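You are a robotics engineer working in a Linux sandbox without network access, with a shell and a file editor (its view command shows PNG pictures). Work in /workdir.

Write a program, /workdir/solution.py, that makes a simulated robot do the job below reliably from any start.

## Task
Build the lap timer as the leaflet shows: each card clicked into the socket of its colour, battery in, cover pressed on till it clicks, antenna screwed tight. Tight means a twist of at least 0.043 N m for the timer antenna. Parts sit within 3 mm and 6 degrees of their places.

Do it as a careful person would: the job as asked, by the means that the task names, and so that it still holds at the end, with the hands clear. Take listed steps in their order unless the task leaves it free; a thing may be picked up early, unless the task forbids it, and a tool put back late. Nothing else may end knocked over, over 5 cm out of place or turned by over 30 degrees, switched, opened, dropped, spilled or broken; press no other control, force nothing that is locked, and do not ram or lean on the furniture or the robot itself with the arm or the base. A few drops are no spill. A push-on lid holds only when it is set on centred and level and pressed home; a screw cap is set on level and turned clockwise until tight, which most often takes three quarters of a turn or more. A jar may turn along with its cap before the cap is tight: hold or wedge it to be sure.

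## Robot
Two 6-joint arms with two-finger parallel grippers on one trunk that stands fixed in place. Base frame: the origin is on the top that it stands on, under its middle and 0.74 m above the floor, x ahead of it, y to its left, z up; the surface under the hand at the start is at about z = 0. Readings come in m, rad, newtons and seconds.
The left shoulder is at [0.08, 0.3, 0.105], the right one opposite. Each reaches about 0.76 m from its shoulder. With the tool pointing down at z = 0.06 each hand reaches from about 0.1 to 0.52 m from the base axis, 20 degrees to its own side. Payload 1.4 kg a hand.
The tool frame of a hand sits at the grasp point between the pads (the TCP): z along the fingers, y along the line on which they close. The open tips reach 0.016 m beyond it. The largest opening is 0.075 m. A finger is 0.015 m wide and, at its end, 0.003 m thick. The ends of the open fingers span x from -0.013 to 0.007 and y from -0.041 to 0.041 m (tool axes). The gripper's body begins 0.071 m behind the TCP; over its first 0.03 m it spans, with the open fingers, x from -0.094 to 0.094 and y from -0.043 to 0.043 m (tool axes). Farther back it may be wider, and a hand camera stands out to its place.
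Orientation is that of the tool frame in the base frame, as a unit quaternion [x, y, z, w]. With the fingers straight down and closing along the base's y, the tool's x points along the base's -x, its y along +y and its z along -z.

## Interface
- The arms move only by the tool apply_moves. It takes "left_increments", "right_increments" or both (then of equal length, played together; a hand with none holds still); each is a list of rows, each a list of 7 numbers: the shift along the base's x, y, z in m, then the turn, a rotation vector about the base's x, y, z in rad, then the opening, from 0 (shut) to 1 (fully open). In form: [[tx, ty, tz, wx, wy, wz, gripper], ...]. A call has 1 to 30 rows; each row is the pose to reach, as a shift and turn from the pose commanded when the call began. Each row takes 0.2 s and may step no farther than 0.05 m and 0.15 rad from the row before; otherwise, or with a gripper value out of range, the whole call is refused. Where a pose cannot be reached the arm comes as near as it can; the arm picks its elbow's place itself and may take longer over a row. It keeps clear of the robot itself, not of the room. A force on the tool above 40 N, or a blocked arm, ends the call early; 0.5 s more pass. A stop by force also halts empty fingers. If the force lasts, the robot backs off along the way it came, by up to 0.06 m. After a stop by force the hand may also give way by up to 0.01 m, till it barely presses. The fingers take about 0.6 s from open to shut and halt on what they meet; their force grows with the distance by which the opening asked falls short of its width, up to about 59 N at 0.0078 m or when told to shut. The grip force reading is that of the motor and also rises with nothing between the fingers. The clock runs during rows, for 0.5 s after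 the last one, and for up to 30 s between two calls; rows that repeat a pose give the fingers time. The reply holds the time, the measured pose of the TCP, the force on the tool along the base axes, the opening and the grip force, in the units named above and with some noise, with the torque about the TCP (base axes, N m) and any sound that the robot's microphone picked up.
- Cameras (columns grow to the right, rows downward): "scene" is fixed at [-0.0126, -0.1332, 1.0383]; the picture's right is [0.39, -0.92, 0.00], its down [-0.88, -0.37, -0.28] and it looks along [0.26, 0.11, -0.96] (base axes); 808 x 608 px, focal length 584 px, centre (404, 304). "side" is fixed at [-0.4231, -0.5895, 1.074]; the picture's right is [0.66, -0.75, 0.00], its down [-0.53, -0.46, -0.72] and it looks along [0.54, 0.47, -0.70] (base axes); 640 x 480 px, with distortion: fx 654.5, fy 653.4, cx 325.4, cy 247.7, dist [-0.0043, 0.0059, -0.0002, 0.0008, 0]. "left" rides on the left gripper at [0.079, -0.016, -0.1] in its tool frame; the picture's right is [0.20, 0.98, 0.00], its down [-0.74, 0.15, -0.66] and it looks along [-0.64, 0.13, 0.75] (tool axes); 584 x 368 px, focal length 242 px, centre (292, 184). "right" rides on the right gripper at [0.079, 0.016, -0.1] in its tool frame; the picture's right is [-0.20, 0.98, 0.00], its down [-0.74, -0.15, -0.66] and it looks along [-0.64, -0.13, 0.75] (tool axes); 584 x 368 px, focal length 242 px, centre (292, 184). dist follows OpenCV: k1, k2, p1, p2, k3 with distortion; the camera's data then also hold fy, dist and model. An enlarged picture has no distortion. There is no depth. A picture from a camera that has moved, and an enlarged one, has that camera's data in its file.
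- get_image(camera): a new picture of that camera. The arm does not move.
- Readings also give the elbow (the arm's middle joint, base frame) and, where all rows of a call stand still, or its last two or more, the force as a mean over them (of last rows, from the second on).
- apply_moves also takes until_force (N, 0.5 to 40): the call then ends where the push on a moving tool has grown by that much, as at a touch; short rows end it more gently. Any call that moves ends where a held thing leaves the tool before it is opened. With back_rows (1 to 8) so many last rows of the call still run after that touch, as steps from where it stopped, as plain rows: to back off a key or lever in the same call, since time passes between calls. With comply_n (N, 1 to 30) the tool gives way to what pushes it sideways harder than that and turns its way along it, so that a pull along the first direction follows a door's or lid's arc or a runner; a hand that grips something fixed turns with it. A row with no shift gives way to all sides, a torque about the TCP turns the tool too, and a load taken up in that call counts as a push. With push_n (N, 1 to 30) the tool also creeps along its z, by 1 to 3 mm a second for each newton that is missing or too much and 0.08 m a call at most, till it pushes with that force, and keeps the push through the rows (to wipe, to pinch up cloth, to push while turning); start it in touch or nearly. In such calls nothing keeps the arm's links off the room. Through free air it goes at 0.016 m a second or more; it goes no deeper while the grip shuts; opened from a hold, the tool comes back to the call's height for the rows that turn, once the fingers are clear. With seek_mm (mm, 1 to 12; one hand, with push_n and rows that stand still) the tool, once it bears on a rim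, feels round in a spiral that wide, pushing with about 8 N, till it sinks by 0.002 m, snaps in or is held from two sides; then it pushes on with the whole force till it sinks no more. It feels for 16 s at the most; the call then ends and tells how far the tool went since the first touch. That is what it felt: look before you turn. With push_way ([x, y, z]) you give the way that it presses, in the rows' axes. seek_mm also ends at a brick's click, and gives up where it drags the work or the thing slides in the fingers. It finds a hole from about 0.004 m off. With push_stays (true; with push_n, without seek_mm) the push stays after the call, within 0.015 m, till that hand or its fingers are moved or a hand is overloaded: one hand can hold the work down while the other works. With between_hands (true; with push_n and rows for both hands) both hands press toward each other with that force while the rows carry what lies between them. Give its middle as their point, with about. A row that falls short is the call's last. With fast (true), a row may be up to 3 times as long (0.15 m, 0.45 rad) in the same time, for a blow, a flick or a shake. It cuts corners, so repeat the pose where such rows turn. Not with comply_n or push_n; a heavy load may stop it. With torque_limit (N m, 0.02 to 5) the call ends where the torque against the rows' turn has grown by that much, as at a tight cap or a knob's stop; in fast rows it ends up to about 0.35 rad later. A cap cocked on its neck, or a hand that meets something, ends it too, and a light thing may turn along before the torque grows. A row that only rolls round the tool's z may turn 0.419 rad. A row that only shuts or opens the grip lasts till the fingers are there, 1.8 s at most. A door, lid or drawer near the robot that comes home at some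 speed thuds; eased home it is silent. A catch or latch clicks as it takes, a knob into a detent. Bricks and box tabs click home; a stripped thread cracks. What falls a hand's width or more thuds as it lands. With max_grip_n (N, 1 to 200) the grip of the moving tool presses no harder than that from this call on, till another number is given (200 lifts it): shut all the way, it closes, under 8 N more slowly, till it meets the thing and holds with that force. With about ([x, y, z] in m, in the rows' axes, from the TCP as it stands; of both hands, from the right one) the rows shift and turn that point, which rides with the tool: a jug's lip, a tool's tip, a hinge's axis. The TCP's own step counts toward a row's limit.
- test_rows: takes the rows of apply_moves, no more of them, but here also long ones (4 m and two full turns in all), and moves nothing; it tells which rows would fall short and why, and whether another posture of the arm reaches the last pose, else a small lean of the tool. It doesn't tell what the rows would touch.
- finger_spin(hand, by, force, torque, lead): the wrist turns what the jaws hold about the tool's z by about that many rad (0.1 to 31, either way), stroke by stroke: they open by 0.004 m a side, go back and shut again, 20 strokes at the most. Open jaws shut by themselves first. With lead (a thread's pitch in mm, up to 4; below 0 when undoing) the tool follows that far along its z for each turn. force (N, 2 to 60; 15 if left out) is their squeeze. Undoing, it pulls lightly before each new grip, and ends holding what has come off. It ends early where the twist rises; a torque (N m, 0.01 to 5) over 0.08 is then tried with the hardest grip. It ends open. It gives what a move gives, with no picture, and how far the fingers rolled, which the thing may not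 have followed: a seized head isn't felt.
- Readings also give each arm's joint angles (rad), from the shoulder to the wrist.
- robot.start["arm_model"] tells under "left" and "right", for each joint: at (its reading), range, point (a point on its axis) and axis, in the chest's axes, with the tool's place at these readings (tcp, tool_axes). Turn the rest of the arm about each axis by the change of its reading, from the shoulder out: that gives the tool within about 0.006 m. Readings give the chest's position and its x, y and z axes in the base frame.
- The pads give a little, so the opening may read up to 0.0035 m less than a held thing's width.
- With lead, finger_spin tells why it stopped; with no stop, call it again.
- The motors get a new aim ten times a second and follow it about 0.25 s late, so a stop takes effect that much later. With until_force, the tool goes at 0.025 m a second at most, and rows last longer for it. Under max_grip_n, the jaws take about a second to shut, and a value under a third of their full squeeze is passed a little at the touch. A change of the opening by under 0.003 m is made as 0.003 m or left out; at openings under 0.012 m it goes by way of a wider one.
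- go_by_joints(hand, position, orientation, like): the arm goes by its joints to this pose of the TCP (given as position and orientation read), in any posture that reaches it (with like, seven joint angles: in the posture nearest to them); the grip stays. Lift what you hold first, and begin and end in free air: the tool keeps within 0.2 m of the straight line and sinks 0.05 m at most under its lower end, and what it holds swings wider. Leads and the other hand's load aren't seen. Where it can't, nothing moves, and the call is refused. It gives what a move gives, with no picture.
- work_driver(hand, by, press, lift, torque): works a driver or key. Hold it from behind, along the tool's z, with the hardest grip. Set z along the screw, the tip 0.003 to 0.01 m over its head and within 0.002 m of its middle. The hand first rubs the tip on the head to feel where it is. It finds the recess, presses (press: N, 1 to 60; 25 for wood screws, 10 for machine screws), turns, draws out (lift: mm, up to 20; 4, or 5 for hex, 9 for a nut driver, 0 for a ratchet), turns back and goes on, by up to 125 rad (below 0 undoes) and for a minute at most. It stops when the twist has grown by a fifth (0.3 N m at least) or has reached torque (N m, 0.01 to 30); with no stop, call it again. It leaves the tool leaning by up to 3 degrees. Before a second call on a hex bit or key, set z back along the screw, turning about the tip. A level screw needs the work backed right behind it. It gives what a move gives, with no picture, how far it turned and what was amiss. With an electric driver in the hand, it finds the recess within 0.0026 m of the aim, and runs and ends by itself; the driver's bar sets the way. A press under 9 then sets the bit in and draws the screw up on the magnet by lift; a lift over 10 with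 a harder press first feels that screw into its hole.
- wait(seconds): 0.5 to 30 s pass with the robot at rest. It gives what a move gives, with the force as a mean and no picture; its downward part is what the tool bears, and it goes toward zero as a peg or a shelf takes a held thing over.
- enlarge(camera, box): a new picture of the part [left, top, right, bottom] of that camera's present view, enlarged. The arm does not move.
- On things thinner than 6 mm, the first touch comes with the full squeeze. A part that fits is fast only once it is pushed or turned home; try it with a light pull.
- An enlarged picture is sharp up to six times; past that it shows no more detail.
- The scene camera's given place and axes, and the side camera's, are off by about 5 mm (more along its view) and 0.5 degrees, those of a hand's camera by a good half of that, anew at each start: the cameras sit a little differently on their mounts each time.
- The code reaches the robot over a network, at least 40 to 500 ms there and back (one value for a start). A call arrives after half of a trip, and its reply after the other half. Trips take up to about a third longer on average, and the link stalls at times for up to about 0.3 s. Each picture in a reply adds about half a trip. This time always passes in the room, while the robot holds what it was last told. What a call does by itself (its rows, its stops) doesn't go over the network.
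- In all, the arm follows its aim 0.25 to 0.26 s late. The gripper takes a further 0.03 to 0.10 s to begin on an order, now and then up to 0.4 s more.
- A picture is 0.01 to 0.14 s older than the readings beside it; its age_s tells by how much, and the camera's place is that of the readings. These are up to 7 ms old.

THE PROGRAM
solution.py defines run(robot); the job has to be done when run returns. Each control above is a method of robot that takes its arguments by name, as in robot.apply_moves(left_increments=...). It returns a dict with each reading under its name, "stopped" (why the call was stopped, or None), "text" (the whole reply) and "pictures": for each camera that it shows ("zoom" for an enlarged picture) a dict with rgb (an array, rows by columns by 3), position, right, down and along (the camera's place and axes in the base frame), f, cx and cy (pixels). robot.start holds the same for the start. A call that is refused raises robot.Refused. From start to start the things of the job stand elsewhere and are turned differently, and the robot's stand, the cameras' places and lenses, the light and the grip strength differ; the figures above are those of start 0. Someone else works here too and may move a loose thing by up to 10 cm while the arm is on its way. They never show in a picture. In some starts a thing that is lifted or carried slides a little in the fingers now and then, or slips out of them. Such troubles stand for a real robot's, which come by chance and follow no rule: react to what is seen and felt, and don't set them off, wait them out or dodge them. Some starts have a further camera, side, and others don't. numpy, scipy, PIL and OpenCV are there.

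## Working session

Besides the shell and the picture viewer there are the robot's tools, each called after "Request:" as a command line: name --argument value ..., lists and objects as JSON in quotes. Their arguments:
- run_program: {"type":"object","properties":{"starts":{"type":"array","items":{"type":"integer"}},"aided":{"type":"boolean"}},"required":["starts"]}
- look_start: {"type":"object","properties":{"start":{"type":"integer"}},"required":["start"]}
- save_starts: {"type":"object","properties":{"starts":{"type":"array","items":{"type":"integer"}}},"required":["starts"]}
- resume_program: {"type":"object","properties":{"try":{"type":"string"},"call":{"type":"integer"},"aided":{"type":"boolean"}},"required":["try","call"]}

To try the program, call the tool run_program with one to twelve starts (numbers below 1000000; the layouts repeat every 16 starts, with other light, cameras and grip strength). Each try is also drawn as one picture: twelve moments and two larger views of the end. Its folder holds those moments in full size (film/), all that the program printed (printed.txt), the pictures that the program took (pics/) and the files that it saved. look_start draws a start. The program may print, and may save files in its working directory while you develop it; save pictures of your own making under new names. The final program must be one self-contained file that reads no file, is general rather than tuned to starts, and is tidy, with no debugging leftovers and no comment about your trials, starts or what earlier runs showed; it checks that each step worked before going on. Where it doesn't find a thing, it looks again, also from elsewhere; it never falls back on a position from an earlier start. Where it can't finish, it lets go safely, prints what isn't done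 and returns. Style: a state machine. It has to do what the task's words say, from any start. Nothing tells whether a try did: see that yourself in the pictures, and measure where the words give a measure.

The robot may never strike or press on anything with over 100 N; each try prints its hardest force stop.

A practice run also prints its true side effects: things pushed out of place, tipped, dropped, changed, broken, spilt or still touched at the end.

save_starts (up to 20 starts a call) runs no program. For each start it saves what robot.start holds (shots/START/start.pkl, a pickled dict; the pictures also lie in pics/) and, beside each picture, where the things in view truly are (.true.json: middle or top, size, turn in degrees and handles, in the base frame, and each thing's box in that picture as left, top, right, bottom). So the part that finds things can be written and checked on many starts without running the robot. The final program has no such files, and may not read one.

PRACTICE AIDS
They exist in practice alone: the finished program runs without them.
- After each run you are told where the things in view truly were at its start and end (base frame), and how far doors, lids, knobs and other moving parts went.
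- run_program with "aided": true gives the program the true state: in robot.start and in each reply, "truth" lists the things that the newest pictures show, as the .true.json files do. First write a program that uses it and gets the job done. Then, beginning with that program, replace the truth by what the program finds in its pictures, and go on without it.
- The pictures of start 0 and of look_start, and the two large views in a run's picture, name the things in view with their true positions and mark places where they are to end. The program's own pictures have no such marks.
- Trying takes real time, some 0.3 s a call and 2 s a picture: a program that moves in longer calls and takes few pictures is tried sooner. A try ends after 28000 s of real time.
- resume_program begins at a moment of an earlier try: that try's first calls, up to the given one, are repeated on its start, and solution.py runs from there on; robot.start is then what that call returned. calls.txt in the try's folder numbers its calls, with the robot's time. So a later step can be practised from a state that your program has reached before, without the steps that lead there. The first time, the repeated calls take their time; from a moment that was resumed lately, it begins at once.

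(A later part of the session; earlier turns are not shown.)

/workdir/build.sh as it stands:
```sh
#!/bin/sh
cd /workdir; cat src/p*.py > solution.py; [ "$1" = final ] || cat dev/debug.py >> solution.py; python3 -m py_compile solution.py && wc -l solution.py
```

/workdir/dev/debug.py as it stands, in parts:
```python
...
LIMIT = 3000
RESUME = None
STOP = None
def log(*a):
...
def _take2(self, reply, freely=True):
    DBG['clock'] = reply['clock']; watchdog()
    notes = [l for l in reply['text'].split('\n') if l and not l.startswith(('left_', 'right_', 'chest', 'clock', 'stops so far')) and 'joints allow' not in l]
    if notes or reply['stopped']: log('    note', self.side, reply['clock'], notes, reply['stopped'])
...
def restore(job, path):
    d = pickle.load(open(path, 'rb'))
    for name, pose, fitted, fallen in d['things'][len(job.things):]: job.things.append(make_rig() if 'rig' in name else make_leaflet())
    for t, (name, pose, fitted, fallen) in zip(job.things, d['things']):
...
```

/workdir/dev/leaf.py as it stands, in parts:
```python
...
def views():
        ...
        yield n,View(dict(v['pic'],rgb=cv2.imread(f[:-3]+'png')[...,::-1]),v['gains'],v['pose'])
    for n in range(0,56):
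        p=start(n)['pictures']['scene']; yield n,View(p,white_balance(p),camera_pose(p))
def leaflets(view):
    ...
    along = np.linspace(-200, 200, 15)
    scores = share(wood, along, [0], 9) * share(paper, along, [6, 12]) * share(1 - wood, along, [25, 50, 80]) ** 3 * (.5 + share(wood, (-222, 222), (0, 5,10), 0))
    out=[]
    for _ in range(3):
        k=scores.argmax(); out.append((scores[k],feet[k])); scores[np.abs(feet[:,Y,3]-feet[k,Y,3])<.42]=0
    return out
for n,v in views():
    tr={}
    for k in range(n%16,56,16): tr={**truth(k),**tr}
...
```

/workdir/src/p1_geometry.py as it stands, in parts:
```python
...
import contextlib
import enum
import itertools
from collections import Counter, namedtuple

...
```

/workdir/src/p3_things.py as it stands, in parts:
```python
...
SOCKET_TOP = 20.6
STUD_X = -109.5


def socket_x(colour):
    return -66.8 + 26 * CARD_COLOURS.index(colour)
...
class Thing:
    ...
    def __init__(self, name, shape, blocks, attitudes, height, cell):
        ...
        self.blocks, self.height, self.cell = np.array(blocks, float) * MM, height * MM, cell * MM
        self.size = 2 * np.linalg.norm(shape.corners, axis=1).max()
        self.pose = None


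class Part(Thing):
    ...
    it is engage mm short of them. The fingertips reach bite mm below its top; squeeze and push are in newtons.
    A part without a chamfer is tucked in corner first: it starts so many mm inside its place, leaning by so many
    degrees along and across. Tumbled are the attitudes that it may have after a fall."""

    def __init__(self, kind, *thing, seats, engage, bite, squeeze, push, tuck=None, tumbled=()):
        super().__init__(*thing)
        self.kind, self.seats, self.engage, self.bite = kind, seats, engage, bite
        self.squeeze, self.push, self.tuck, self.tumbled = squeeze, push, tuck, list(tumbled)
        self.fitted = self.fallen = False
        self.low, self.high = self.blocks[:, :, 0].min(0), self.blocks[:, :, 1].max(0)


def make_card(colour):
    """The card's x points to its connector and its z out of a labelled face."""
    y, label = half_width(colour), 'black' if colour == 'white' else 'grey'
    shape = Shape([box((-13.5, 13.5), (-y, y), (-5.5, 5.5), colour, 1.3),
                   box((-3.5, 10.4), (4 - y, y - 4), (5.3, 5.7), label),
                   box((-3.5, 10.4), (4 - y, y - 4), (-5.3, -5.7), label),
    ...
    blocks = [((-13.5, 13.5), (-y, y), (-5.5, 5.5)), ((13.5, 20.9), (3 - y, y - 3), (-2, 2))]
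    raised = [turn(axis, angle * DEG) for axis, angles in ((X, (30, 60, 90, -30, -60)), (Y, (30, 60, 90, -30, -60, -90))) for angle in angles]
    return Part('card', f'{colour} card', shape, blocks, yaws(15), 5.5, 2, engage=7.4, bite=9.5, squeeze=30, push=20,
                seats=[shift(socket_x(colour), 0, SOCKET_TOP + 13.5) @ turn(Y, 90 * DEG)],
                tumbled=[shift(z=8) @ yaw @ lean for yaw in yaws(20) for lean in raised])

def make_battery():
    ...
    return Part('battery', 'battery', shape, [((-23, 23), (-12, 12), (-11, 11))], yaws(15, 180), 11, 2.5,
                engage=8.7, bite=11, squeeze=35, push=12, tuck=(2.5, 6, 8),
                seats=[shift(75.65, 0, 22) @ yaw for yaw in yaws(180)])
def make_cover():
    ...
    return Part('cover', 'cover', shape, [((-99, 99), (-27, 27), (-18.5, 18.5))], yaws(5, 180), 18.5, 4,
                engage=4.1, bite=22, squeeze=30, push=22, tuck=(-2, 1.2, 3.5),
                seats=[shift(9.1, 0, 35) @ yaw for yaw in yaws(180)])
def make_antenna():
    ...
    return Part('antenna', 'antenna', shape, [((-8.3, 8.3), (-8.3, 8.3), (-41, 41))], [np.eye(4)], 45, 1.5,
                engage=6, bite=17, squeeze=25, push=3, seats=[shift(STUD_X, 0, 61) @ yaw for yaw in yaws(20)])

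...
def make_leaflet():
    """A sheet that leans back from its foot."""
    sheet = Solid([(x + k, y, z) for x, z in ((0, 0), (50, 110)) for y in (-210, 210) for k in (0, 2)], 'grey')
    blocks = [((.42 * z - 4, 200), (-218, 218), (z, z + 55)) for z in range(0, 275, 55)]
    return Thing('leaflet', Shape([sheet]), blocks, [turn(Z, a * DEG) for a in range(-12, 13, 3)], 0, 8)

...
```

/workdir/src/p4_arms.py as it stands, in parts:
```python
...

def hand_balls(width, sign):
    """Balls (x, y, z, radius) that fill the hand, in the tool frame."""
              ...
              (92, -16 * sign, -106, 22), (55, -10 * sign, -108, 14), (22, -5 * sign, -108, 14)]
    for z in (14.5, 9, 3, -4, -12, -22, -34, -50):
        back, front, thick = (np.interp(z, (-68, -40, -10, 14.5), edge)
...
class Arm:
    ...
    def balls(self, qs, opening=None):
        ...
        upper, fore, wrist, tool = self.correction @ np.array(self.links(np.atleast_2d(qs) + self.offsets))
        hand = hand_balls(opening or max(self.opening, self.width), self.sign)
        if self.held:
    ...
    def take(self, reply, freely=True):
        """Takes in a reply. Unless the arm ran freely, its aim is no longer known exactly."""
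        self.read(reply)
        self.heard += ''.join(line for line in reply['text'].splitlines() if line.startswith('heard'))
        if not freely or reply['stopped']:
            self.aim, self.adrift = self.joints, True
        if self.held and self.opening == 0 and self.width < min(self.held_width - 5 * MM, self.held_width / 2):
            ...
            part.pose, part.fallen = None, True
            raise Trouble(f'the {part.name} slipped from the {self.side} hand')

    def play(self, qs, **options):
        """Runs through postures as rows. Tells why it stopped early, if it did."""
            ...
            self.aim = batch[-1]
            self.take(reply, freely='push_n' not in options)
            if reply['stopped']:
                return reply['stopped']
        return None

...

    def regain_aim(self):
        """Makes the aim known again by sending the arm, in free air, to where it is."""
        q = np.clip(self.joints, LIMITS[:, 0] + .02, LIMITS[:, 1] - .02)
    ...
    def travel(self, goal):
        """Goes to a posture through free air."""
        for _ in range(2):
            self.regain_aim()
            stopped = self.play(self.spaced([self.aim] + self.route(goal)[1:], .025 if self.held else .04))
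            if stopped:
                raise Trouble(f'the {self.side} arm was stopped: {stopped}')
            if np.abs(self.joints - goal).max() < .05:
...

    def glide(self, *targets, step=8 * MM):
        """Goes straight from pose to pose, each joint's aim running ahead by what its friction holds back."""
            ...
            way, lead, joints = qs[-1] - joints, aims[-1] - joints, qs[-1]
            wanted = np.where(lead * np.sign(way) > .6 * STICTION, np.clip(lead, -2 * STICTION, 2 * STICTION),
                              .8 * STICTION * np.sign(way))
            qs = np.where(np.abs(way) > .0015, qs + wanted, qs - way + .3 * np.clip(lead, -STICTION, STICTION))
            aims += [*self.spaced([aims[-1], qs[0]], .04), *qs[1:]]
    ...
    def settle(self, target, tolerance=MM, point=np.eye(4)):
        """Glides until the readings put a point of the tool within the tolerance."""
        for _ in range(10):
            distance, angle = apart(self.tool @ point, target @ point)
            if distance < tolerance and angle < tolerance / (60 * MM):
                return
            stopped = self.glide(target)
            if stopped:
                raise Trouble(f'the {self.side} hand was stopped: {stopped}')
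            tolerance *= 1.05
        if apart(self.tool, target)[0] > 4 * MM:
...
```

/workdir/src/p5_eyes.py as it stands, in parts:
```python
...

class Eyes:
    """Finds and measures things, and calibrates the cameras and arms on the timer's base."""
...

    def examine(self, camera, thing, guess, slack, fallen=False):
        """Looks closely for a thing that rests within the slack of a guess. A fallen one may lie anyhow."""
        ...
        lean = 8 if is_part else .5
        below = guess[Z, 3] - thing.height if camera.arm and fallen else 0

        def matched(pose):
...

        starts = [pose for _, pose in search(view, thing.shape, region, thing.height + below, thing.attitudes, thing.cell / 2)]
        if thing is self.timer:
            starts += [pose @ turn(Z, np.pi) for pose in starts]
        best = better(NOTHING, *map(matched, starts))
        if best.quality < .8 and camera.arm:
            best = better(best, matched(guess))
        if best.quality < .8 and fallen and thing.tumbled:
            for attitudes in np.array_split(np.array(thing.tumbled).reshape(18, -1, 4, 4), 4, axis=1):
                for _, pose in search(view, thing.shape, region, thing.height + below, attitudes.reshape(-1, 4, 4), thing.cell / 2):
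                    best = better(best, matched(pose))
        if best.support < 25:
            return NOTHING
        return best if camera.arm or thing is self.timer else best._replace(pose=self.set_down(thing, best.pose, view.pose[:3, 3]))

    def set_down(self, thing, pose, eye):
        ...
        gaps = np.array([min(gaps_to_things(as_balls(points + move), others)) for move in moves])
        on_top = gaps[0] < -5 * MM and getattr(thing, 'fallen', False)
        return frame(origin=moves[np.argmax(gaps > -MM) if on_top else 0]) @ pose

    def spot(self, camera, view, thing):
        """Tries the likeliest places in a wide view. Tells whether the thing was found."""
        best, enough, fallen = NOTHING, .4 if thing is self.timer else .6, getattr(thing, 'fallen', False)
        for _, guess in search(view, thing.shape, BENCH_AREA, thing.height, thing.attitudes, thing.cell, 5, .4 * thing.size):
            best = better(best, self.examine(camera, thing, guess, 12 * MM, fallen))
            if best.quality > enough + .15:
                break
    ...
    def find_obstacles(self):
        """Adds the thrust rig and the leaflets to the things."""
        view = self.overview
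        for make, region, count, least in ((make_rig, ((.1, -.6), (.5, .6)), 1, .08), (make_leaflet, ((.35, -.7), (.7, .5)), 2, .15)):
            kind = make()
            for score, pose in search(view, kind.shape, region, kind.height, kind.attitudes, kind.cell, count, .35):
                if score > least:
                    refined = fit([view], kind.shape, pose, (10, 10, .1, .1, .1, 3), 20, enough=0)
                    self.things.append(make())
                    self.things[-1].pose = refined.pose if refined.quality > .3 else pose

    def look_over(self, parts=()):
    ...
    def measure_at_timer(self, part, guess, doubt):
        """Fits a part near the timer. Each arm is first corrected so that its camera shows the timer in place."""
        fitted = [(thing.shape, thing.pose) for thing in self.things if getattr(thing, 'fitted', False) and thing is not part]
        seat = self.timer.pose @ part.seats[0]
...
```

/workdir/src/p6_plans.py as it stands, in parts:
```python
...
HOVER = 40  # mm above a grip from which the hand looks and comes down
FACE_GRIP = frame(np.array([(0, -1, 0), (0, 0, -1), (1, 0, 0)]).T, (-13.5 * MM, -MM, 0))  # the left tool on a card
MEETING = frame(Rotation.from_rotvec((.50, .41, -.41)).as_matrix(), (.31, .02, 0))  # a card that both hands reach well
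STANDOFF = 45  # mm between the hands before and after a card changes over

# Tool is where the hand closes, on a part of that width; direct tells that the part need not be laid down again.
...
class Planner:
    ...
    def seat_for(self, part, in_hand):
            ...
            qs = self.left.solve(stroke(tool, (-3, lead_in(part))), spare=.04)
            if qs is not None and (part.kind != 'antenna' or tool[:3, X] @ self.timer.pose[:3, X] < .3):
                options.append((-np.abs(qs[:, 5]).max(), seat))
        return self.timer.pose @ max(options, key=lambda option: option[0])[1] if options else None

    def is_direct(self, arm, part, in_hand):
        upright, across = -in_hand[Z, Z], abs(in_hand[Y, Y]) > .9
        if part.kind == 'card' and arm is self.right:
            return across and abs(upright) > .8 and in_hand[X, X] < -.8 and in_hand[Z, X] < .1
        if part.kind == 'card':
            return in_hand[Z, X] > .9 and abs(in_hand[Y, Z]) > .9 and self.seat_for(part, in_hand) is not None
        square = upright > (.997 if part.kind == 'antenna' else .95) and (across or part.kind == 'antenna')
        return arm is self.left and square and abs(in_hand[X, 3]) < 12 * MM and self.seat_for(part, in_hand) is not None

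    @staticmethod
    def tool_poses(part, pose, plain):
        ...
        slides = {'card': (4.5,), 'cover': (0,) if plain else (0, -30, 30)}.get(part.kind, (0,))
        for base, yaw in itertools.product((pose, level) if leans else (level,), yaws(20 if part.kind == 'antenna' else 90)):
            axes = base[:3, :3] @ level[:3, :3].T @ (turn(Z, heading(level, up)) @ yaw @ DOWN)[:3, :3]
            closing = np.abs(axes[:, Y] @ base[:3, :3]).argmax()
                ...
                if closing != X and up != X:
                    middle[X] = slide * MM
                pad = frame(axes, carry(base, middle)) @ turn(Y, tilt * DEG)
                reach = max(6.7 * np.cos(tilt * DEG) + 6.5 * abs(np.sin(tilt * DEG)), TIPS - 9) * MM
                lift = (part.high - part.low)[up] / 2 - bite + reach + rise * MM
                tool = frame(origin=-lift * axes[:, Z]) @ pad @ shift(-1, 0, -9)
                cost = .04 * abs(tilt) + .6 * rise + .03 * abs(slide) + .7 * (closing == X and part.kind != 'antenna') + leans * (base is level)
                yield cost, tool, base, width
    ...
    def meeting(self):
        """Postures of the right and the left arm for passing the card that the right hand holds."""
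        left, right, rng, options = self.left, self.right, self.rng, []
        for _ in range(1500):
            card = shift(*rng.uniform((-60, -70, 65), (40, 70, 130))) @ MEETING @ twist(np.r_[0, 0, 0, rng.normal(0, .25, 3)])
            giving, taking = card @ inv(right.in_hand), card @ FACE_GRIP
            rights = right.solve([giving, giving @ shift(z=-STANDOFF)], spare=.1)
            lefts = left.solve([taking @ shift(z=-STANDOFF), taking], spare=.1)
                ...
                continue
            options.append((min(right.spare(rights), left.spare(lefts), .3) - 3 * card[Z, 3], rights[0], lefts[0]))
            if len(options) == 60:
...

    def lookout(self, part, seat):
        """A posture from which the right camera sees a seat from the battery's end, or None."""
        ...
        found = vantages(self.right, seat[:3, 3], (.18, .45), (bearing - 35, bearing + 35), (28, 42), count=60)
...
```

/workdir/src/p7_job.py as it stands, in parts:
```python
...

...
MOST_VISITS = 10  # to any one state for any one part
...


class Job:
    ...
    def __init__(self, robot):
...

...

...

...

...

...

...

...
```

```bash
cd /workdir/dev && sed -i 's/(.5 + share(wood, (-222, 222), (0, 5,10), 0))/share(1 - paper, (-224, 224), (2, 6, 10))/; s/for n in range(0,56)/for n in range(0,16)/' leaf.py && OMP_NUM_THREADS=1 timeout 550 python3 leaf.py; cd ..; python3 dev/show.py 020_start15 v1
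```

```text
11  0.69(   1    2) 0.63(   7   -4) || 15  0.07(  67    5) 0.06( -13 -238) ||  4  0.68( -12   -5) 0.58( -15    8) ||  6  0.61(  11   -6) 0.61(  15  -16) ||  0  0.68(  -7    0) 0.66(  -9   -4) || 10  0.64(  -7  -15) 0.59( -11   -4) || 12  0.70(   2    4) 0.63(   3    8) || 15  0.69(   7   -7) 0.67(  11  -10) ||  3  0.65(  -1    8) 0.57(   5    2) ||  5  0.70(  -5   -4) 0.62(  -5    2) ||  7  0.70(   5  -10) 0.61(  13   -3) ||  9  0.69(   1    7) 0.68(  -5    8) ||  0  0.55(  -7    0) 0.44(  -9  -52) ||  1  0.67(  -5  -10) 0.51(  -5   -4) ||  2  0.59(   4    3) 0.27(   1   16) ||  3  0.34(   5   -4) 0.25( -97 -202) ||  4  0.64( -12   -5) 0.34( -15  -76) ||  5  0.64(  -5    2) 0.39(   1    8) ||  6  0.63(  11   -6) 0.42(  15  -76) ||  7  0.42(  13   -3) 0.37( -49 -226) ||  8  0.72(  -1 -138) 0.65(  -1  -24) ||  9  0.70(   1    7) 0.30( 211  140) || 10  0.66(  -7  -15) 0.25( 211  140) || 11  0.68(   1    2) 0.22( 211  116) || 12  0.60(   2    4) 0.42(   3  -52) || 13  0.56(  -1    1) 0.41(  -3  -28) || 14  0.38(   5   -4) 0.16(  87   -8) || 15  0.42(   7   -7) 0.22(  11    2) || 0.5542490482330322
```

```bash
cd /workdir && grep -h "slipped\|missed\|does not see\|not seen\|no room\|blocked" runs/020_start*/printed.txt | sort | uniq -c; grep -n "white card q" runs/020_start7/log.txt | cut -c1-160 | sed -n 1,20p; python3 dev/show.py 020_start7 107 109
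```

```text
      1 Trying again, as the battery slipped from the left hand.
      1 Trying again, as the blue card slipped from the left hand.
      1 Trying again, as the cover slipped from the right hand.
      2 Trying again, as the left hand does not see the white card.
     22 Trying again, as the left hand has no room where it should go.
      3 Trying again, as the left hand is blocked.
      1 Trying again, as the right hand missed the green card.
      1 Trying again, as the yellow card slipped from the right hand.
16:      fit#14 [13] white card q 0.99 n 147 moved [-0.4  0.1 -5.9  0.1  0.2 -2.6] at [408.4  54.9  -0.4] 0.0s
209:      fit#101 [100] white card q 1.00 n 149 moved [ 1.  -0.   0.   0.1 -0.3 -2.2] at [408.5  52.4   5.5] 0.1s
213:      fit#102 [101] white card q 1.00 n 109 moved [ 0.9 -0.1 -0.5  0.1 -0.  -0.1] at [405.6  54.7  42.7] 0.0s
215:      fit#103 [102] white card q 1.00 n 109 moved [ 0.   0.   0.   0.1  0.  -0.1] at [391.6 -14.4  49.6] 0.0s
219:      fit#104 [103] white card q 0.85 n 147 moved [ 0.3 -0.7 -1.9  0.9  1.4  4.1] at [390.2 -16.3   3.6] 0.0s
223:      fit#105 [104] white card q 0.81 n 120 moved [-1.4  0.4  0.5  0.2  1.4 -0.2] at [391.5 -19.5  42.1] 0.7s
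225:      fit#106 [105] white card q 0.98 n 145 moved [ 0.1 -0.  -0.2  0.2  0.3  0.1] at [301.8 -18.6  75.1] 0.1s
226:      fit#107 [106] white card q 0.10 n 11 moved [ 0.  -0.4  2.8 -0.  -0.3  0. ] at [302.1 -20.3  77.3] 0.7s
230:      fit#108 [107] white card q 0.92 n 130 moved [-0.3  0.1  0.4  0.2  0.5  0.1] at [314.2   5.1  79.2] 0.1s
231:      fit#109 [108] white card q 0.29 n 27 moved [-0.6  0.5  2.  -0.2 -0.3  0. ] at [314.3   4.2  81.2] 0.8s
235:      fit#110 [109] white card q 1.00 n 142 moved [ 0.  -0.   0.   0.2  0.   0.1] at [321.7  31.2  67.1] 0.1s
236:      fit#111 [110] white card q 0.59 n 59 moved [-0.8 -0.2  3.5 -0.3 -0.6  0. ] at [321.8  29.2  70.1] 0.5s
237:      fit#112 [111] white card q 0.59 n 60 moved [ 0.1  0.4 -0.1 -0.5 -0.9  0. ] at [322.1  29.5  70.1] 0.5s
240:      fit#113 [112] white card q 0.64 n 41 moved [ 0.5 -0.   0.3 -0.3  0.   0. ] at [308.7  38.   81.5] 0.8s
242:      fit#114 [113] white card q 0.78 n 51 moved [-0.3 -0.3 -0.1 -0.2  0.2  0.8] at [255.3 252.6  83.5] 1.4s
245:      fit#117 [114, 115] white card q 0.83 n 157 moved [ 2.5  1.6 -0.2  1.  -0.3 -1. ] at [256.8 253.3  47.8] 0.1s
254:      fit#120 [116, 117] white card q 0.81 n 186 moved [ 0.9 -0.2  0.2 -0.1 -1.4  0.2] at [256.1 252.   35.2] 0.1s
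```

View /workdir/pics/a.png

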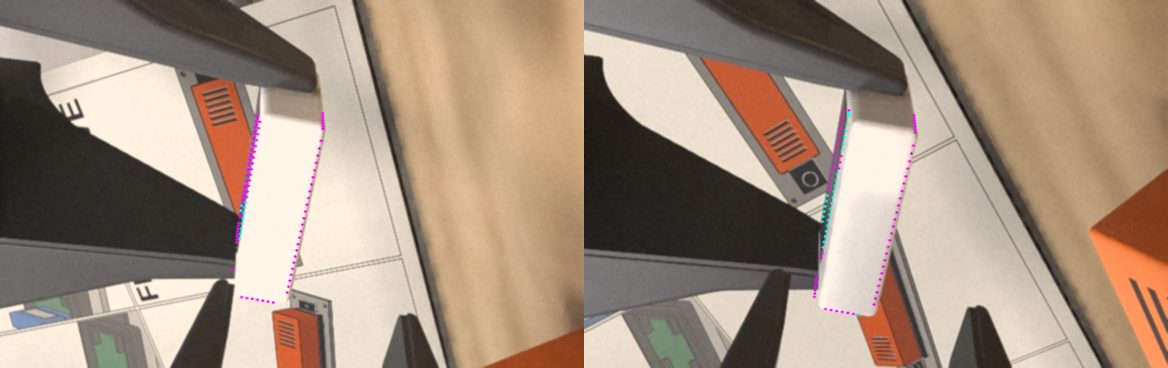

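```bash
cd /workdir && cp -r src src_020 && cat > /tmp/e1.py <<'E'
exec(open('dev/sub.py').read())
sub('src/p1_geometry.py',("import enum\n","import enum\nimport functools\n"))
sub('src/p3_things.py',
('''        self.size = 2 * np.linalg.norm(shape.corners, axis=1).max()
        self.pose = None
''','''        self.low, self.high = self.blocks[:, :, 0].min(0), self.blocks[:, :, 1].max(0)
        self.pose, self.tumbled, self.fitted, self.fallen = None, [], False, False

    @property
    def stances(self):
        """The groups of attitudes in which to look for it."""
        return [self.attitudes] + self.tumbled * self.fallen
'''),
('''    degrees along and across. Tumbled are the attitudes that it may have after a fall."""''',
 '''    degrees along and across. Taking is the left tool's pose on a part that it takes from the right hand.
    Tumbled are the groups of attitudes that it may have after a fall."""'''),
("tuck=None, tumbled=()):","tuck=None, taking=None, tumbled=()):"),
('''        self.squeeze, self.push, self.tuck, self.tumbled = squeeze, push, tuck, list(tumbled)
        self.fitted = self.fallen = False
        self.low, self.high = self.blocks[:, :, 0].min(0), self.blocks[:, :, 1].max(0)
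''','''        self.squeeze, self.push, self.tuck, self.taking, self.tumbled = squeeze, push, tuck, taking, list(tumbled)
'''),
('''    raised = [turn(axis, angle * DEG) for axis, angles in ((X, (30, 60, 90, -30, -60)), (Y, (30, 60, 90, -30, -60, -90))) for angle in angles]
''','''    leans = [(X, (90,)), (Y, (90, -90)), (X, (30, 60, -30, -60)), (Y, (30, 60, -30, -60))]
'''),
('''                tumbled=[shift(z=8) @ yaw @ lean for yaw in yaws(20) for lean in raised])''',
 '''                taking=shift(-13.5, -1) @ turn(Y, 90 * DEG) @ turn(Z, -90 * DEG),
                tumbled=[[shift(z=8) @ yaw @ turn(axis, angle * DEG) for yaw in yaws(20) for angle in angles]
                         for axis, angles in leans])'''),
('''seats=[shift(STUD_X, 0, 61) @ yaw for yaw in yaws(20)])''',
 '''seats=[shift(STUD_X, 0, 61) @ yaw for yaw in yaws(20)],
                taking=shift(0, -1, 40) @ turn(Y, 180 * DEG) @ turn(Z, 90 * DEG),
                tumbled=[[shift(z=-37.7) @ yaw @ turn(Y, -88 * DEG) for yaw in yaws(6)]])'''),
("STUD_X = -109.5\n","STUD_X = -109.5\nNUT_Z, NUT_WIDTH = -34.5, 12.4  # of the antenna\nLEAFLET_LEAN = .42\n"),
('''    sheet = Solid([(x + k, y, z) for x, z in ((0, 0), (50, 110)) for y in (-210, 210) for k in (0, 2)], 'grey')
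    blocks = [((.42 * z - 4, 200), (-218, 218), (z, z + 55)) for z in range(0, 275, 55)]
    return Thing('leaflet', Shape([sheet]), blocks, [turn(Z, a * DEG) for a in range(-12, 13, 3)], 0, 8)''',
'''    blocks = [((LEAFLET_LEAN * z - 4, 200), (-222, 222), (z, z + 55)) for z in range(0, 275, 55)]
    return Thing('leaflet', None, blocks, [turn(Z, angle * DEG) for angle in range(-9, 10, 2)], 0, 6)'''),
)
sub('src/p4_arms.py',
("def hand_balls(","@functools.lru_cache(64)\ndef hand_balls("),
("for z in (14.5, 9, 3, -4, -12, -22, -34, -50):","for z in (14.5, 11, 7, 3, -1, -5, -10, -16, -24, -34, -50):"),
("hand_balls(opening or max(self.opening, self.width), self.sign)","hand_balls(opening or self.opening or self.width, self.sign)"),
('''        """Takes in a reply. Unless the arm ran freely, its aim is no longer known exactly."""
        self.read(reply)
        self.heard += ''.join(line for line in reply['text'].splitlines() if line.startswith('heard'))
        if not freely or reply['stopped']:
''','''        """Takes in a reply, and tells why the arm stopped early, if it did. Unless it ran freely, its aim is no
        longer known exactly."""
        self.read(reply)
        self.heard += ''.join(line for line in reply['text'].splitlines() if line.startswith('heard'))
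        stopped = reply['stopped'] or ('out of reach' if 'out of reach' in reply['text'] else None)
        if stopped or not freely:
'''),
('''slipped from the {self.side} hand')
''','''slipped from the {self.side} hand')
        return stopped
'''),
('''            self.take(reply, freely='push_n' not in options)
            if reply['stopped']:
                return reply['stopped']
''','''            stopped = self.take(reply, freely='push_n' not in options)
            if stopped:
                return stopped
'''),
('''    def regain_aim(self):''','''    def push(self, force, rows=10, **options):
        """Bears straight down."""
        self.play([self.aim] * rows, push_n=force, push_way=[0, 0, -1], **options)

    def ease_off(self):
        """Takes a push off, which would otherwise drive the hand on as it lets go."""
        self.push(1, rows=6)
        self.regain_aim()

    def regain_aim(self):'''),
("by sending the arm, in free air, to where it is.","by sending the arm to where it is."),
('''        for _ in range(2):
            self.regain_aim()
            stopped = self.play(self.spaced([self.aim] + self.route(goal)[1:], .025 if self.held else .04))
            if stopped:
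''','''        for _ in range(3):
            self.regain_aim()
            stopped = self.play(self.spaced([self.aim] + self.route(goal)[1:], .025 if self.held else .04))
            if stopped not in (None, 'out of reach'):
'''),
("def glide(self, *targets, step=8 * MM):","def glide(self, *targets, step=8 * MM, boldness=.7):"),
('''            wanted = np.where(lead * np.sign(way) > .6 * STICTION, np.clip(lead, -2 * STICTION, 2 * STICTION),
                              .8 * STICTION * np.sign(way))
''','''            wanted = np.sign(way) * np.clip(lead * np.sign(way), boldness * STICTION, 2 * STICTION)
'''),
('''        """Glides until the readings put a point of the tool within the tolerance."""
        for _ in range(10):
''','''        """Glides, less boldly each time, until the readings put a point of the tool within the tolerance."""
        for boldness in np.geomspace(.7, .15, 8):
'''),
("stopped = self.glide(target)\n","stopped = self.glide(target, boldness=boldness)\n"),
("tolerance *= 1.05","tolerance *= 1.08"),
)
sub('src/p5_eyes.py',
('''    def examine(self, camera, thing, guess, slack, fallen=False):''','''    def examine(self, camera, thing, guess, slack):'''),
('''        below = guess[Z, 3] - thing.height if camera.arm and fallen else 0
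''','''        heights = [thing.height] + [guess[Z, 3]] * (thing.fallen and guess[Z, 3] > thing.height + 10 * MM)
'''),
('''        starts = [pose for _, pose in search(view, thing.shape, region, thing.height + below, thing.attitudes, thing.cell / 2)]
        if thing is self.timer:
            starts += [pose @ turn(Z, np.pi) for pose in starts]
        best = better(NOTHING, *map(matched, starts))
        if best.quality < .8 and camera.arm:
            best = better(best, matched(guess))
        if best.quality < .8 and fallen and thing.tumbled:
            for attitudes in np.array_split(np.array(thing.tumbled).reshape(18, -1, 4, 4), 4, axis=1):
                for _, pose in search(view, thing.shape, region, thing.height + below, attitudes.reshape(-1, 4, 4), thing.cell / 2):
                    best = better(best, matched(pose))
        if best.support < 25:
            return NOTHING
''','''        def starts():
            for attitudes, height in itertools.product(thing.stances, heights):
                for _, pose in search(view, thing.shape, region, height, attitudes, thing.cell / 2):
                    yield [pose, pose @ turn(Z, np.pi)] if thing is self.timer else [pose]
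                if camera.arm and attitudes is thing.attitudes and height == thing.height:
                    yield [guess]

        best = NOTHING
        for poses in starts():
            best = better(best, *(seen for seen in map(matched, poses) if seen.support > 40))
            if best.quality > .8:
                break
        if best is NOTHING:
            return best
'''),
("and getattr(thing, 'fallen', False)\n        return frame","and thing.fallen\n        return frame"),
('''        best, enough, fallen = NOTHING, .4 if thing is self.timer else .6, getattr(thing, 'fallen', False)
        for _, guess in search(view, thing.shape, BENCH_AREA, thing.height, thing.attitudes, thing.cell, 5, .4 * thing.size):
            best = better(best, self.examine(camera, thing, guess, 12 * MM, fallen))
''','''        best, enough, spacing = NOTHING, .4 if thing is self.timer else .6, .4 * np.linalg.norm(thing.high - thing.low)
        guesses = [guess for attitudes in thing.stances[:2]
                   for guess in search(view, thing.shape, BENCH_AREA, thing.height, attitudes, thing.cell, 5, spacing)]
        for _, guess in sorted(guesses, key=lambda guess: -guess[0])[:6]:
            best = better(best, self.examine(camera, thing, guess, 12 * MM))
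'''),
('''        """Adds the thrust rig and the leaflets to the things."""
        view = self.overview
        for make, region, count, least in ((make_rig, ((.1, -.6), (.5, .6)), 1, .08), (make_leaflet, ((.35, -.7), (.7, .5)), 2, .15)):
            kind = make()
            for score, pose in search(view, kind.shape, region, kind.height, kind.attitudes, kind.cell, count, .35):
                if score > least:
                    refined = fit([view], kind.shape, pose, (10, 10, .1, .1, .1, 3), 20, enough=0)
                    self.things.append(make())
                    self.things[-1].pose = refined.pose if refined.quality > .3 else pose
''','''        """Adds the thrust rig and the leaflets to the things."""
        rig = make_rig()
        for score, rig.pose in search(self.overview, rig.shape, ((.1, -.6), (.5, .6)), rig.height, rig.attitudes, rig.cell):
            self.things += [rig] * int(score > .08)
        self.things += find_leaflets(self.overview)
'''),
('''class Eyes:''','''def find_leaflets(view):
    """The leaflets: sheets of paper with bare wood before their feet and none showing through."""
    wood, paper, attitudes = likeness(view.rgb, 'wood'), likeness(view.rgb, 'white'), make_leaflet().attitudes
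    feet = np.array([shift(x, y) @ yaw for x in range(350, 640, 6) for y in range(-620, 400, 10) for yaw in attitudes])

    def share(evidence, heights, ys=np.linspace(-200, 200, 15), ahead=0):
        points = MM * np.array([(LEAFLET_LEAN * z - ahead, y, z) for y in ys for z in heights])
        pixels = view.pixel(carry(inv(view.pose) @ feet, points))
        shown = view.shows(pixels)
        columns, rows = np.moveaxis(pixels.astype(int) * shown[..., None], -1, 0)
        return (np.sum(evidence[rows, columns] * shown, 1) + .5) / (shown.sum(1) + 1)

    scores = (share(wood, [0], ahead=9) * share(paper, [6, 12]) * share(1 - wood, [25, 50, 80]) ** 3
              * share(1 - paper, [2, 6, 10], ys=(-224, 224)))
    found = []
    while scores.max() > .28:
        found.append(make_leaflet())
        found[-1].pose = feet[scores.argmax()]
        scores[np.abs(feet[:, Y, 3] - found[-1].pose[Y, 3]) < .42] = 0
    return found


class Eyes:'''),
("if getattr(thing, 'fitted', False) and thing","if thing.fitted and thing"),
)
sub('src/p6_plans.py',
('''FACE_GRIP = frame(np.array([(0, -1, 0), (0, 0, -1), (1, 0, 0)]).T, (-13.5 * MM, -MM, 0))  # the left tool on a card
MEETING = frame(Rotation.from_rotvec((.50, .41, -.41)).as_matrix(), (.31, .02, 0))  # a card that both hands reach well
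STANDOFF = 45  # mm between the hands before and after a card changes over
''','''MEETING = twist(np.array([.3, .025, 0, @@]))  # a left tool that the right hand can easily bring things to
STANDOFF = 45  # mm between the hands before and after a part changes over
'''),
('''            if qs is not None and (part.kind != 'antenna' or tool[:3, X] @ self.timer.pose[:3, X] < .3):
                options.append((-np.abs(qs[:, 5]).max(), seat))
''','''            if qs is not None and (part.kind != 'antenna' or tool[:3, X] @ self.timer.pose[:3, X] < .3):
                hand, _, upper_arm = self.left.balls(qs, opening=30 * MM)
                room = gap_between(hand, upper_arm)
                options += [(50 * min(room, .04) - np.abs(qs[:, 5]).max(), seat)] * int(room > 2 * MM)
'''),
('''        upright, across = -in_hand[Z, Z], abs(in_hand[Y, Y]) > .9
        if part.kind == 'card' and arm is self.right:
            return across and abs(upright) > .8 and in_hand[X, X] < -.8 and in_hand[Z, X] < .1
        if part.kind == 'card':
            return in_hand[Z, X] > .9 and abs(in_hand[Y, Z]) > .9 and self.seat_for(part, in_hand) is not None
        square = upright > (.997 if part.kind == 'antenna' else .95) and (across or part.kind == 'antenna')
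        return arm is self.left and square and abs(in_hand[X, 3]) < 12 * MM and self.seat_for(part, in_hand) is not None
''','''        """Whether a part held like this can go on toward its seat without being laid down."""
        if arm is self.right:
            taking = np.eye(4) if part.taking is None else in_hand @ part.taking
            return abs(taking[Y, X]) > .9 and taking[X, Z] < -.8 and taking[Z, Z] < .1
        if part.kind == 'card':
            square = in_hand[Z, X] > .9 and abs(in_hand[Y, Z]) > .9
        elif part.kind == 'antenna':
            square = -in_hand[Z, Z] > .99
        else:
            square = -in_hand[Z, Z] > .95 and abs(in_hand[Y, Y]) > .9 and abs(in_hand[X, 3]) < 12 * MM
        return square and self.seat_for(part, in_hand) is not None
'''),
('''        for base, yaw in itertools.product((pose, level) if leans else (level,), yaws(20 if part.kind == 'antenna' else 90)):
''','''        by_knob, by_nut = part.kind == 'antenna' and up == Z, part.kind == 'antenna' and up != Z
        for base, yaw in itertools.product((pose, level) if leans else (level,), yaws(20 if by_knob else 90)):
'''),
('''                    middle[X] = slide * MM
''','''                    middle[X] = slide * MM
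                if by_nut:
                    middle[Z], width = NUT_Z * MM, NUT_WIDTH * MM
'''),
("(closing == X and part.kind != 'antenna')","(closing == X and not by_knob)"),
('''        """Postures of the right and the left arm for passing the card that the right hand holds."""''','''        """Postures of the right and the left arm for passing what the right hand holds."""'''),
('''            card = shift(*rng.uniform((-60, -70, 65), (40, 70, 130))) @ MEETING @ twist(np.r_[0, 0, 0, rng.normal(0, .25, 3)])
            giving, taking = card @ inv(right.in_hand), card @ FACE_GRIP
''','''            taking = shift(*rng.uniform((-70, -70, 65), (40, 80, 140))) @ MEETING @ twist(np.r_[0, 0, 0, rng.normal(0, .25, 3)])
            giving = taking @ inv(right.in_hand @ right.held.taking)
'''),
("- 3 * card[Z, 3]","- 3 * taking[Z, 3]"),
('''    def lookout(self, part, seat):''','''    def tucks(self, part, seat):
        """Ways for the left tool, the roomiest first, that dip one corner of the part past the rim, slide it into
        its place and then level the part."""
        left, (inward, beyond, along, across), options = self.left, part.tuck, []
        place = frame(self.timer.pose[:3, :3], seat[:3, 3])
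        steps = (1, inward, -3), (1, inward, 3.5), (1, beyond, 4), (0, .6 * beyond, 4.5)
        for side in (1, -1):
            corner = frame(origin=(part.high[X], side * part.high[Y], part.low[Z]))
            way = [place @ shift(-offset, -side * offset, part.engage - depth) @ corner @ turn(Y, lean * along * DEG)
                   @ turn(X, -side * lean * across * DEG) @ inv(corner) @ inv(place) @ seat @ inv(left.in_hand)
                   for lean, offset, depth in steps]
            qs = left.solve(way, spare=.02)
            if qs is not None:
                options.append((left.gaps(qs)[-2:].min(), way))
        return [way for room, way in sorted(options, key=lambda option: -option[0]) if room > 0]

    def lookout(self, part, seat):'''),
('''        busy = np.hstack(self.left.balls(self.left.solve(stroke(seat @ inv(self.left.in_hand), (0, 35)), spare=0)))
''','''        tucks = self.tucks(part, seat)[:1] if part.tuck else []
        tools = stroke(seat @ inv(self.left.in_hand), (0, 35)) + [way[0] for way in tucks]
        busy = np.hstack(self.left.balls(self.left.solve(tools, spare=0)))
'''),
("> ELBOW_ROOM + 20 * MM]","> ELBOW_ROOM + 25 * MM]"),
)
sub('src/p3_things.py',("tuck=(2.5, 6, 8)","tuck=(2.5, -6.5, 6, 8)"),("tuck=(-2, 1.2, 3.5)","tuck=(-2, 3.5, 1.2, 3.5)"),
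('''it starts so many mm inside its place, leaning by so many
    degrees along and across.''','''it slides from so many to so many mm inside its place,
    leaning by so many degrees along and across.'''))
import numpy as np
from scipy.spatial.transform import Rotation as R
M=R.from_rotvec((.50,.41,-.41)).as_matrix()@np.array([(0,-1,0),(0,0,-1),(1,0,0)]).T
s=open('src/p6_plans.py').read().replace('@@',', '.join('%.2f'%v for v in R.from_matrix(M).as_rotvec())); open('src/p6_plans.py','w').write(s)
E
python3 /tmp/e1.py; grep -n "^MEETING" src/p6*.py; cd dev; python3 -c "
from load import *
print(make_card('red').taking.round(3)); print(make_antenna().taking.round(3)); print(make_antenna().tumbled[0][0].round(2))"
```

```text
5:MEETING = twist(np.array([.3, .025, 0, -0.87, 2.00, -0.87]))  # a left tool that the right hand can easily bring things to
[[ 0.     0.     1.    -0.014]
 [-1.     0.     0.    -0.001]
 [-0.    -1.     0.     0.   ]
 [ 0.     0.     0.     1.   ]]
[[-0.     1.     0.     0.   ]
 [ 1.     0.     0.    -0.001]
 [-0.     0.    -1.     0.04 ]
 [ 0.     0.     0.     1.   ]]
[[ 0.03  0.   -1.    0.  ]
 [ 0.    1.    0.    0.  ]
 [ 1.    0.    0.03 -0.04]
 [ 0.    0.    0.    1.  ]]
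```

```bash
cd /workdir && cat > /tmp/e2.py <<'E'
exec(open('dev/sub.py').read())
sub('src/p3_things.py',("taking=shift(0, -1, 40) @ turn(Y, 180 * DEG) @ turn(Z, 90 * DEG)","taking=shift(z=40) @ turn(Y, 180 * DEG) @ turn(Z, -90 * DEG)"))
sub('src/p6_plans.py',("-0.87, 2.00, -0.87","-.87, 2, -.87"))
sub('src/p5_eyes.py',
('''        heights = [thing.height] + [guess[Z, 3]] * (thing.fallen and guess[Z, 3] > thing.height + 10 * MM)
''',''),
('''            for attitudes, height in itertools.product(thing.stances, heights):
                for _, pose in search(view, thing.shape, region, height, attitudes, thing.cell / 2):
                    yield [pose, pose @ turn(Z, np.pi)] if thing is self.timer else [pose]
                if camera.arm and attitudes is thing.attitudes and height == thing.height:
                    yield [guess]
''','''            for attitudes in thing.stances:
                height = max(thing.height, thing.fallen * (guess[Z, 3] - attitudes[0][Z, 3]))
                for _, pose in search(view, thing.shape, region, height, attitudes, thing.cell / 2):
                    yield [pose, pose @ turn(Z, np.pi)] if thing is self.timer else [pose]
                if camera.arm and attitudes is thing.attitudes:
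                    yield [guess]
'''))
sub('src/p7_job.py',
("self.visits, self.rolled = Counter(), 0","self.visits, self.rolled, self.felt_home = Counter(), 0, False"),
('''    def find(self):
        if self.eyes.find([self.part]):
''','''    def find(self):
        """Looks for the part from everywhere. If it is not seen, it may not be lying as it should."""
        if self.eyes.find([self.part]):
            self.part.fallen = True
'''),
("part.pose, 15 * MM, part.fallen)","part.pose, 15 * MM)"),
('''        arm.glide(shift(z=HOVER * .7) @ grip.tool)
        arm.glide(shift(z=1.5) @ grip.tool)
        arm.settle(grip.tool)
        arm.grip(0, max_grip_n=part.squeeze)
        if abs(arm.width - grip.width + MM) > 4 * MM:
''','''        arm.settle(shift(z=part.bite + 8) @ grip.tool, 2.5 * MM)
        arm.glide(shift(z=1.5) @ grip.tool)
        arm.settle(grip.tool, 1.2 * MM)
        arm.grip(0, max_grip_n=part.squeeze)
        if abs(arm.width - grip.width + MM) > 4 * MM:
            part.fallen = True
'''),
('''        arm = self.left if self.left.held else self.right
        arm.other.rest()
        tool = self.planner.free_place(arm)
        arm.travel(arm.solve([shift(z=HOVER) @ tool])[0])
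''','''        arm, part = self.left if self.left.held else self.right, self.part
        arm.other.rest()
        tool = self.planner.free_place(arm)
        arm.travel(arm.solve([shift(z=HOVER) @ tool])[0])
'''),
('''        arm.glide(shift(z=HOVER) @ arm.tool)
        upright = abs(self.part.pose[Z, Z]) > .95
        self.part.pose = levelled(self.part.pose, self.part.height) if upright else None
        self.part.fallen = not upright
        return State.APPROACH if upright else State.FIND
''','''        arm.glide(arm.tool @ shift(z=-20), shift(z=20) @ arm.tool @ shift(z=-20))
        part.fallen = part.pose[Z, Z] < .95
        part.pose = None if part.fallen else levelled(part.pose, part.height)
        return State.FIND if part.fallen else State.APPROACH
'''),
('''        """The left hand takes the card by its faces from the right hand."""
        left, right, card = self.left, self.right, self.part
''','''        """The left hand takes a card by its faces, or a fallen antenna by its knob, from the right hand."""
        left, right, part = self.left, self.right, self.part
        width = np.abs(part.taking[:3, Y]) @ (part.high - part.low)
'''),
("left.opening = 26 * MM","left.opening = width + 15 * MM"),
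('''            view = self.eyes.on[left].look(surroundings(card, pose, 14 * MM))
            seen = fit([view], card.shape, pose, (3, 3, 3, 1, 1, 1), enough=.6)
            if seen.quality < .4:
                raise Trouble(f'the left hand does not see the {card.name}')
            pose = seen.pose
            left.settle(pose @ FACE_GRIP @ shift(z=-standoff), 3 * MM if standoff else MM)
        left.grip(0, max_grip_n=200)
        if abs(left.width - 10 * MM) > 4 * MM:
            raise Trouble(f'the left hand missed the {card.name}')
        self.let_go(right, 8 * MM)
        left.held, left.in_hand, left.held_width = card, inv(FACE_GRIP), 11 * MM
''','''            view = self.eyes.on[left].look(surroundings(part, pose, 14 * MM))
            seen = fit([view], part.shape, pose, (3, 3, 3, 1, 1, 1), enough=.6)
            pose = seen.pose if seen.quality > .3 else pose
            left.settle(pose @ part.taking @ shift(z=-standoff), 3 * MM if standoff else MM)
        left.grip(0, max_grip_n=200 if part.kind == 'card' else part.squeeze)
        if abs(left.width - width + MM) > 4 * MM:
            raise Trouble(f'the left hand missed the {part.name}')
        self.let_go(right, 8 * MM)
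        left.held, left.in_hand, left.held_width = part, inv(part.taking), width
'''),
)
s=open('src/p7_job.py').read()
a=s.index("    def tuck_in(self):"); b=s.index("    # When things go wrong")
s=s[:a]+'''    def press(self):
        """Pushes the part home, and lets go of it there."""
        part, left = self.part, self.left
        left.heard = ''
        tucks = self.planner.tucks(part, self.seat) if part.tuck else []
        if tucks:
            way = tucks[(self.visits[State.PRESS, part] - 1) % len(tucks)]
            left.settle(way[0], MM, left.in_hand)
            if left.glide(*way[1:], step=MM):
                raise Trouble(f'the {part.name} could not be tucked in')
            log('   tucked', six(inv(self.seat) @ left.tool @ left.in_hand), left.reply['left_force'])
        left.glide(self.over_seat(0), step=2 * MM)
        log('   down', six(inv(self.seat) @ left.tool @ left.in_hand), left.reply['left_force'])
        if part.kind == 'battery' and self.height() > part.engage - 2:
            raise Trouble('the battery stands on the rim of its bay')
        for more, options in [(0, {}), (7, {})] + [(7, {'seek_mm': 3})] * (part.kind == 'card'):
            left.push(part.push + more, **options)
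            log('   pushed', more, options, six(inv(self.seat) @ left.tool @ left.in_hand), left.reply['left_force'])
            self.felt_home = self.height() < 2.5 and ('snap' in left.heard or 'click' in left.heard)
            if self.felt_home or part.kind == 'battery' and self.height() < 2.5:
                break
        height = self.height()
        left.ease_off()
        log('   eased', six(inv(self.seat) @ left.tool @ left.in_hand), left.reply['left_force'])
        if not self.felt_home and height > (2.5 if part.kind == 'battery' else 0):
            raise Trouble(f'the {part.name} did not go home')
        self.let_go(left, 4 * MM)
        log('   opened', six(inv(self.seat) @ left.tool @ left.in_hand), left.reply['left_force'])
        left.glide(shift(z=35) @ left.tool)
        return State.CHECK

    def set_on(self):
        """Lowers the antenna over its stud."""
        left = self.left
        left.glide(self.over_seat(0), step=2 * MM)
        left.push(self.part.push, rows=5)
        log('   pushed', six(inv(self.seat) @ left.tool @ left.in_hand), left.reply['left_force'])
        if self.height() > self.part.engage - 1.3:
            raise Trouble('the antenna did not go over its stud')
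        self.rolled = 0
        return State.SCREW

    def spin(self, **options):
        """Spins the antenna with the left fingers, from a fresh hold unless they have one. Gives the reply."""
        left = self.left
        if not left.held:
            left.grip(40 * MM)
            left.regain_aim()
            left.settle(self.over_seat(2), 2 * MM)
        left.held, self.part.pose = None, self.seat
        reply = self.robot.finger_spin(hand='left', force=20, **options)
        left.take(reply, freely=False)
        log('   spun', six(inv(self.seat) @ left.tool @ left.in_hand), reply['left_force'], reply['left_torque'], reply['left_width'])
        return reply

    def screw(self):
        """Spins the antenna on until the twist stalls the fingers twice."""
        left, stalls = self.left, 0
        for _ in range(12):
            reply = self.spin(by=4.5, torque=TIGHTENING, lead=1)
            self.rolled += reply['fingers rolled']
            stalls = stalls + 1 if 'twist' in (reply['stopped'] or '') and reply['fingers rolled'] < .7 else 0
            if stalls == 2:
                break
        if stalls < 2 or self.rolled < LEAST_SCREWING:
            return State.UNSCREW
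        self.felt_home = True
        left.grip(40 * MM)
        left.regain_aim()
        left.glide(shift(z=35) @ left.tool)
        return State.CHECK

    def unscrew(self):
        """Takes off an antenna that has jammed early, or that turns without getting tight."""
        part, left = self.part, self.left
        self.spin(by=-min(self.rolled, 20) - 4, lead=-1)
        left.grip(0, max_grip_n=part.squeeze)
        left.regain_aim()
        if left.width < left.held_width / 2:
            part.pose, part.fallen = None, True
            self.withdraw(left)
            return State.FIND
        left.held = part
        left.glide(shift(z=15) @ left.tool)
        self.eyes.measure_held(left)
        return State.ALIGN

    def check(self):
        """Sees that the part sits in its place. If it does not, it is taken up again."""
        part = self.part
        seen = self.eyes.measure_at_timer(part, self.seat, (3, 3, 3, 5, 5, 5))
        log('   check', seen.quality, six(inv(self.seat) @ seen.pose))
        distance, angle = apart(self.seat, seen.pose)
        in_place = distance < (5 if self.felt_home else 3) * MM and angle < 5.5 * DEG
        if in_place if seen.quality > .3 else self.felt_home:
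            part.pose, part.fitted = self.seat, True
            return State.CHOOSE
        part.pose, part.fallen = seen.pose, True
        return State.APPROACH if seen.quality > .3 else State.FIND

'''+s[b:]
a=s.index("    def finish(self):"); b=s.index("        missing = [")
s=s[:a]+'''    def finish(self):
        """Leaves the hands empty and clear, and tells what is not done."""
        for arm in sorted(self.arms, key=lambda arm: not arm.held):
            with contextlib.suppress(Trouble, self.robot.Refused):
                self.withdraw(arm)
                if arm.held:
                    self.lay_down()
            with contextlib.suppress(Trouble, self.robot.Refused):
                arm.rest()
'''+s[b:]
s=s.replace("SET_ON SCREW CHECK","SET_ON SCREW UNSCREW CHECK").replace("State = enum.Enum('State', 'SURVEY CALIBRATE CHOOSE FIND APPROACH GRASP LAY_DOWN HAND_OVER ALIGN PRESS","State = enum.Enum('State', 'SURVEY CALIBRATE CHOOSE FIND APPROACH GRASP LAY_DOWN HAND_OVER '\n                           'ALIGN PRESS")
s=s.replace("what counts as tight\n","what counts as tight\nLEAST_SCREWING = 10  # rad; an antenna that gets tight sooner is cross-threaded\n")
s=s.replace("self.failed is State.SCREW:","self.failed in (State.SCREW, State.UNSCREW, State.CHECK):")
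open('src/p7_job.py','w').write(s)
sub('dev/debug.py',("'stops so far')) and","'stops so far')) and 'stops so far' not in l and"))
E
python3 /tmp/e2.py && ./build.sh; grep -n "stops so far" dev/debug.py | cut -c1-200; grep -h "spun\|rolled" runs/020_start12/log.txt | cut -c1-220 | head -20
```

```text
1774 solution.py
35:    notes = [l for l in reply['text'].split('\n') if l and not l.startswith(('left_', 'right_', 'chest', 'clock', 'stops so far')) and 'stops so far' not in l and 'joints allow' not in l]
    note left 940.8 ['fingers rolled: 4.503', 'strokes: 3'] None
   spun [  3.7   1.9  -3.8   2.2   0.2 -75.3] [0.1, -0.5, 0.5] [-0.02, 0.03, -0.03] 0.0751
    note left 983.0 ['fingers rolled: 4.503', 'strokes: 3'] None
   spun [  2.6   1.2  -2.3   1.5   0.5 -75.4] [0.8, -0.1, 0.6] [-0.05, 0.01, 0.0] 0.068
    note left 1038.0 ['fingers rolled: 4.503', 'strokes: 3'] None
   spun [  3.5   3.5  -3.9   0.7   0.3 -75.4] [1.5, 0.3, 0.6] [-0.02, -0.01, 0.05] 0.0751
    note left 1074.2 ['fingers rolled: 4.503', 'strokes: 3'] None
   spun [  0.7   1.6   0.4   0.6   0.8 -76.3] [1.1, 0.0, 0.3] [-0.01, -0.01, 0.02] 0.0456
    note left 1104.8 ['fingers rolled: 1.012', 'strokes: 2', 'stopped: the twist at the wrist rose to the torque asked for'] the twist at the wrist rose to the torque asked for
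   spun [-0.1  0.4  1.9  0.2  0.2 -3.1] [0.5, -0.5, 0.6] [0.02, 0.03, -0.01] 0.0456
    note left 1121.2 ['fingers rolled: 0.0', 'strokes: 2', 'stopped: the twist at the wrist rose to the torque asked for'] the twist at the wrist rose to the torque asked for
   spun [-1.   0.   1.8  0.2  0.4 -8.4] [0.3, 0.7, 0.7] [0.05, 0.0, 0.0] 0.0255
    note left 1137.6 ['fingers rolled: 0.0', 'strokes: 2', 'stopped: the twist at the wrist rose to the torque asked for'] the twist at the wrist rose to the torque asked for
   spun [-1.2 -0.5  1.6  0.   0.6 -7.6] [0.5, 0.3, -0.7] [0.0, 0.03, 0.0] 0.0255
```

```bash
cd /workdir && sed -i 's/inv(FACE_GRIP)/inv(part.taking)/' dev/pl1.py && (cd dev; OMP_NUM_THREADS=1 python3 pl1.py 0 1 2 3 4 5 6 7 8 9 10 11 12 13 14 15 > pl1.out 2>&1 &) ; ls runs/020_start9/state*PRESS* runs/020_start5/state*PRESS* runs/020_start0/state*PRESS*
python3 - <<'E'
s=open('/workdir/dev/debug.py').read()
s=s.replace("RESUME = None","RESUME = '/workdir/runs/020_start9/state0377PRESS.pkl'").replace("STOP = None","STOP = lambda job, name: name == 'CHOOSE' and job.parts[6].fitted")
s=s.replace("job.things.append(make_rig() if 'rig' in name else make_leaflet())","job.things.append(make_rig() if 'rig' in name else make_leaflet())")
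open('/workdir/dev/debug.py','w').write(s)
E
./build.sh
```

```text
runs/020_start0/state0117PRESS.pkl
runs/020_start0/state0184PRESS.pkl
runs/020_start5/state0110PRESS.pkl
runs/020_start5/state0170PRESS.pkl
runs/020_start5/state0228PRESS.pkl
runs/020_start5/state0290PRESS.pkl
runs/020_start5/state0352PRESS.pkl
runs/020_start5/state0401PRESS.pkl
runs/020_start5/state0421PRESS.pkl
runs/020_start5/state0454PRESS.pkl
runs/020_start5/state0491PRESS.pkl
runs/020_start9/state0131PRESS.pkl
runs/020_start9/state0174PRESS.pkl
runs/020_start9/state0237PRESS.pkl
runs/020_start9/state0282PRESS.pkl
runs/020_start9/state0330PRESS.pkl
runs/020_start9/state0377PRESS.pkl
runs/020_start9/state0403PRESS.pkl
runs/020_start9/state0427PRESS.pkl
runs/020_start9/state0477PRESS.pkl
runs/020_start9/state0511PRESS.pkl
1774 solution.py
```

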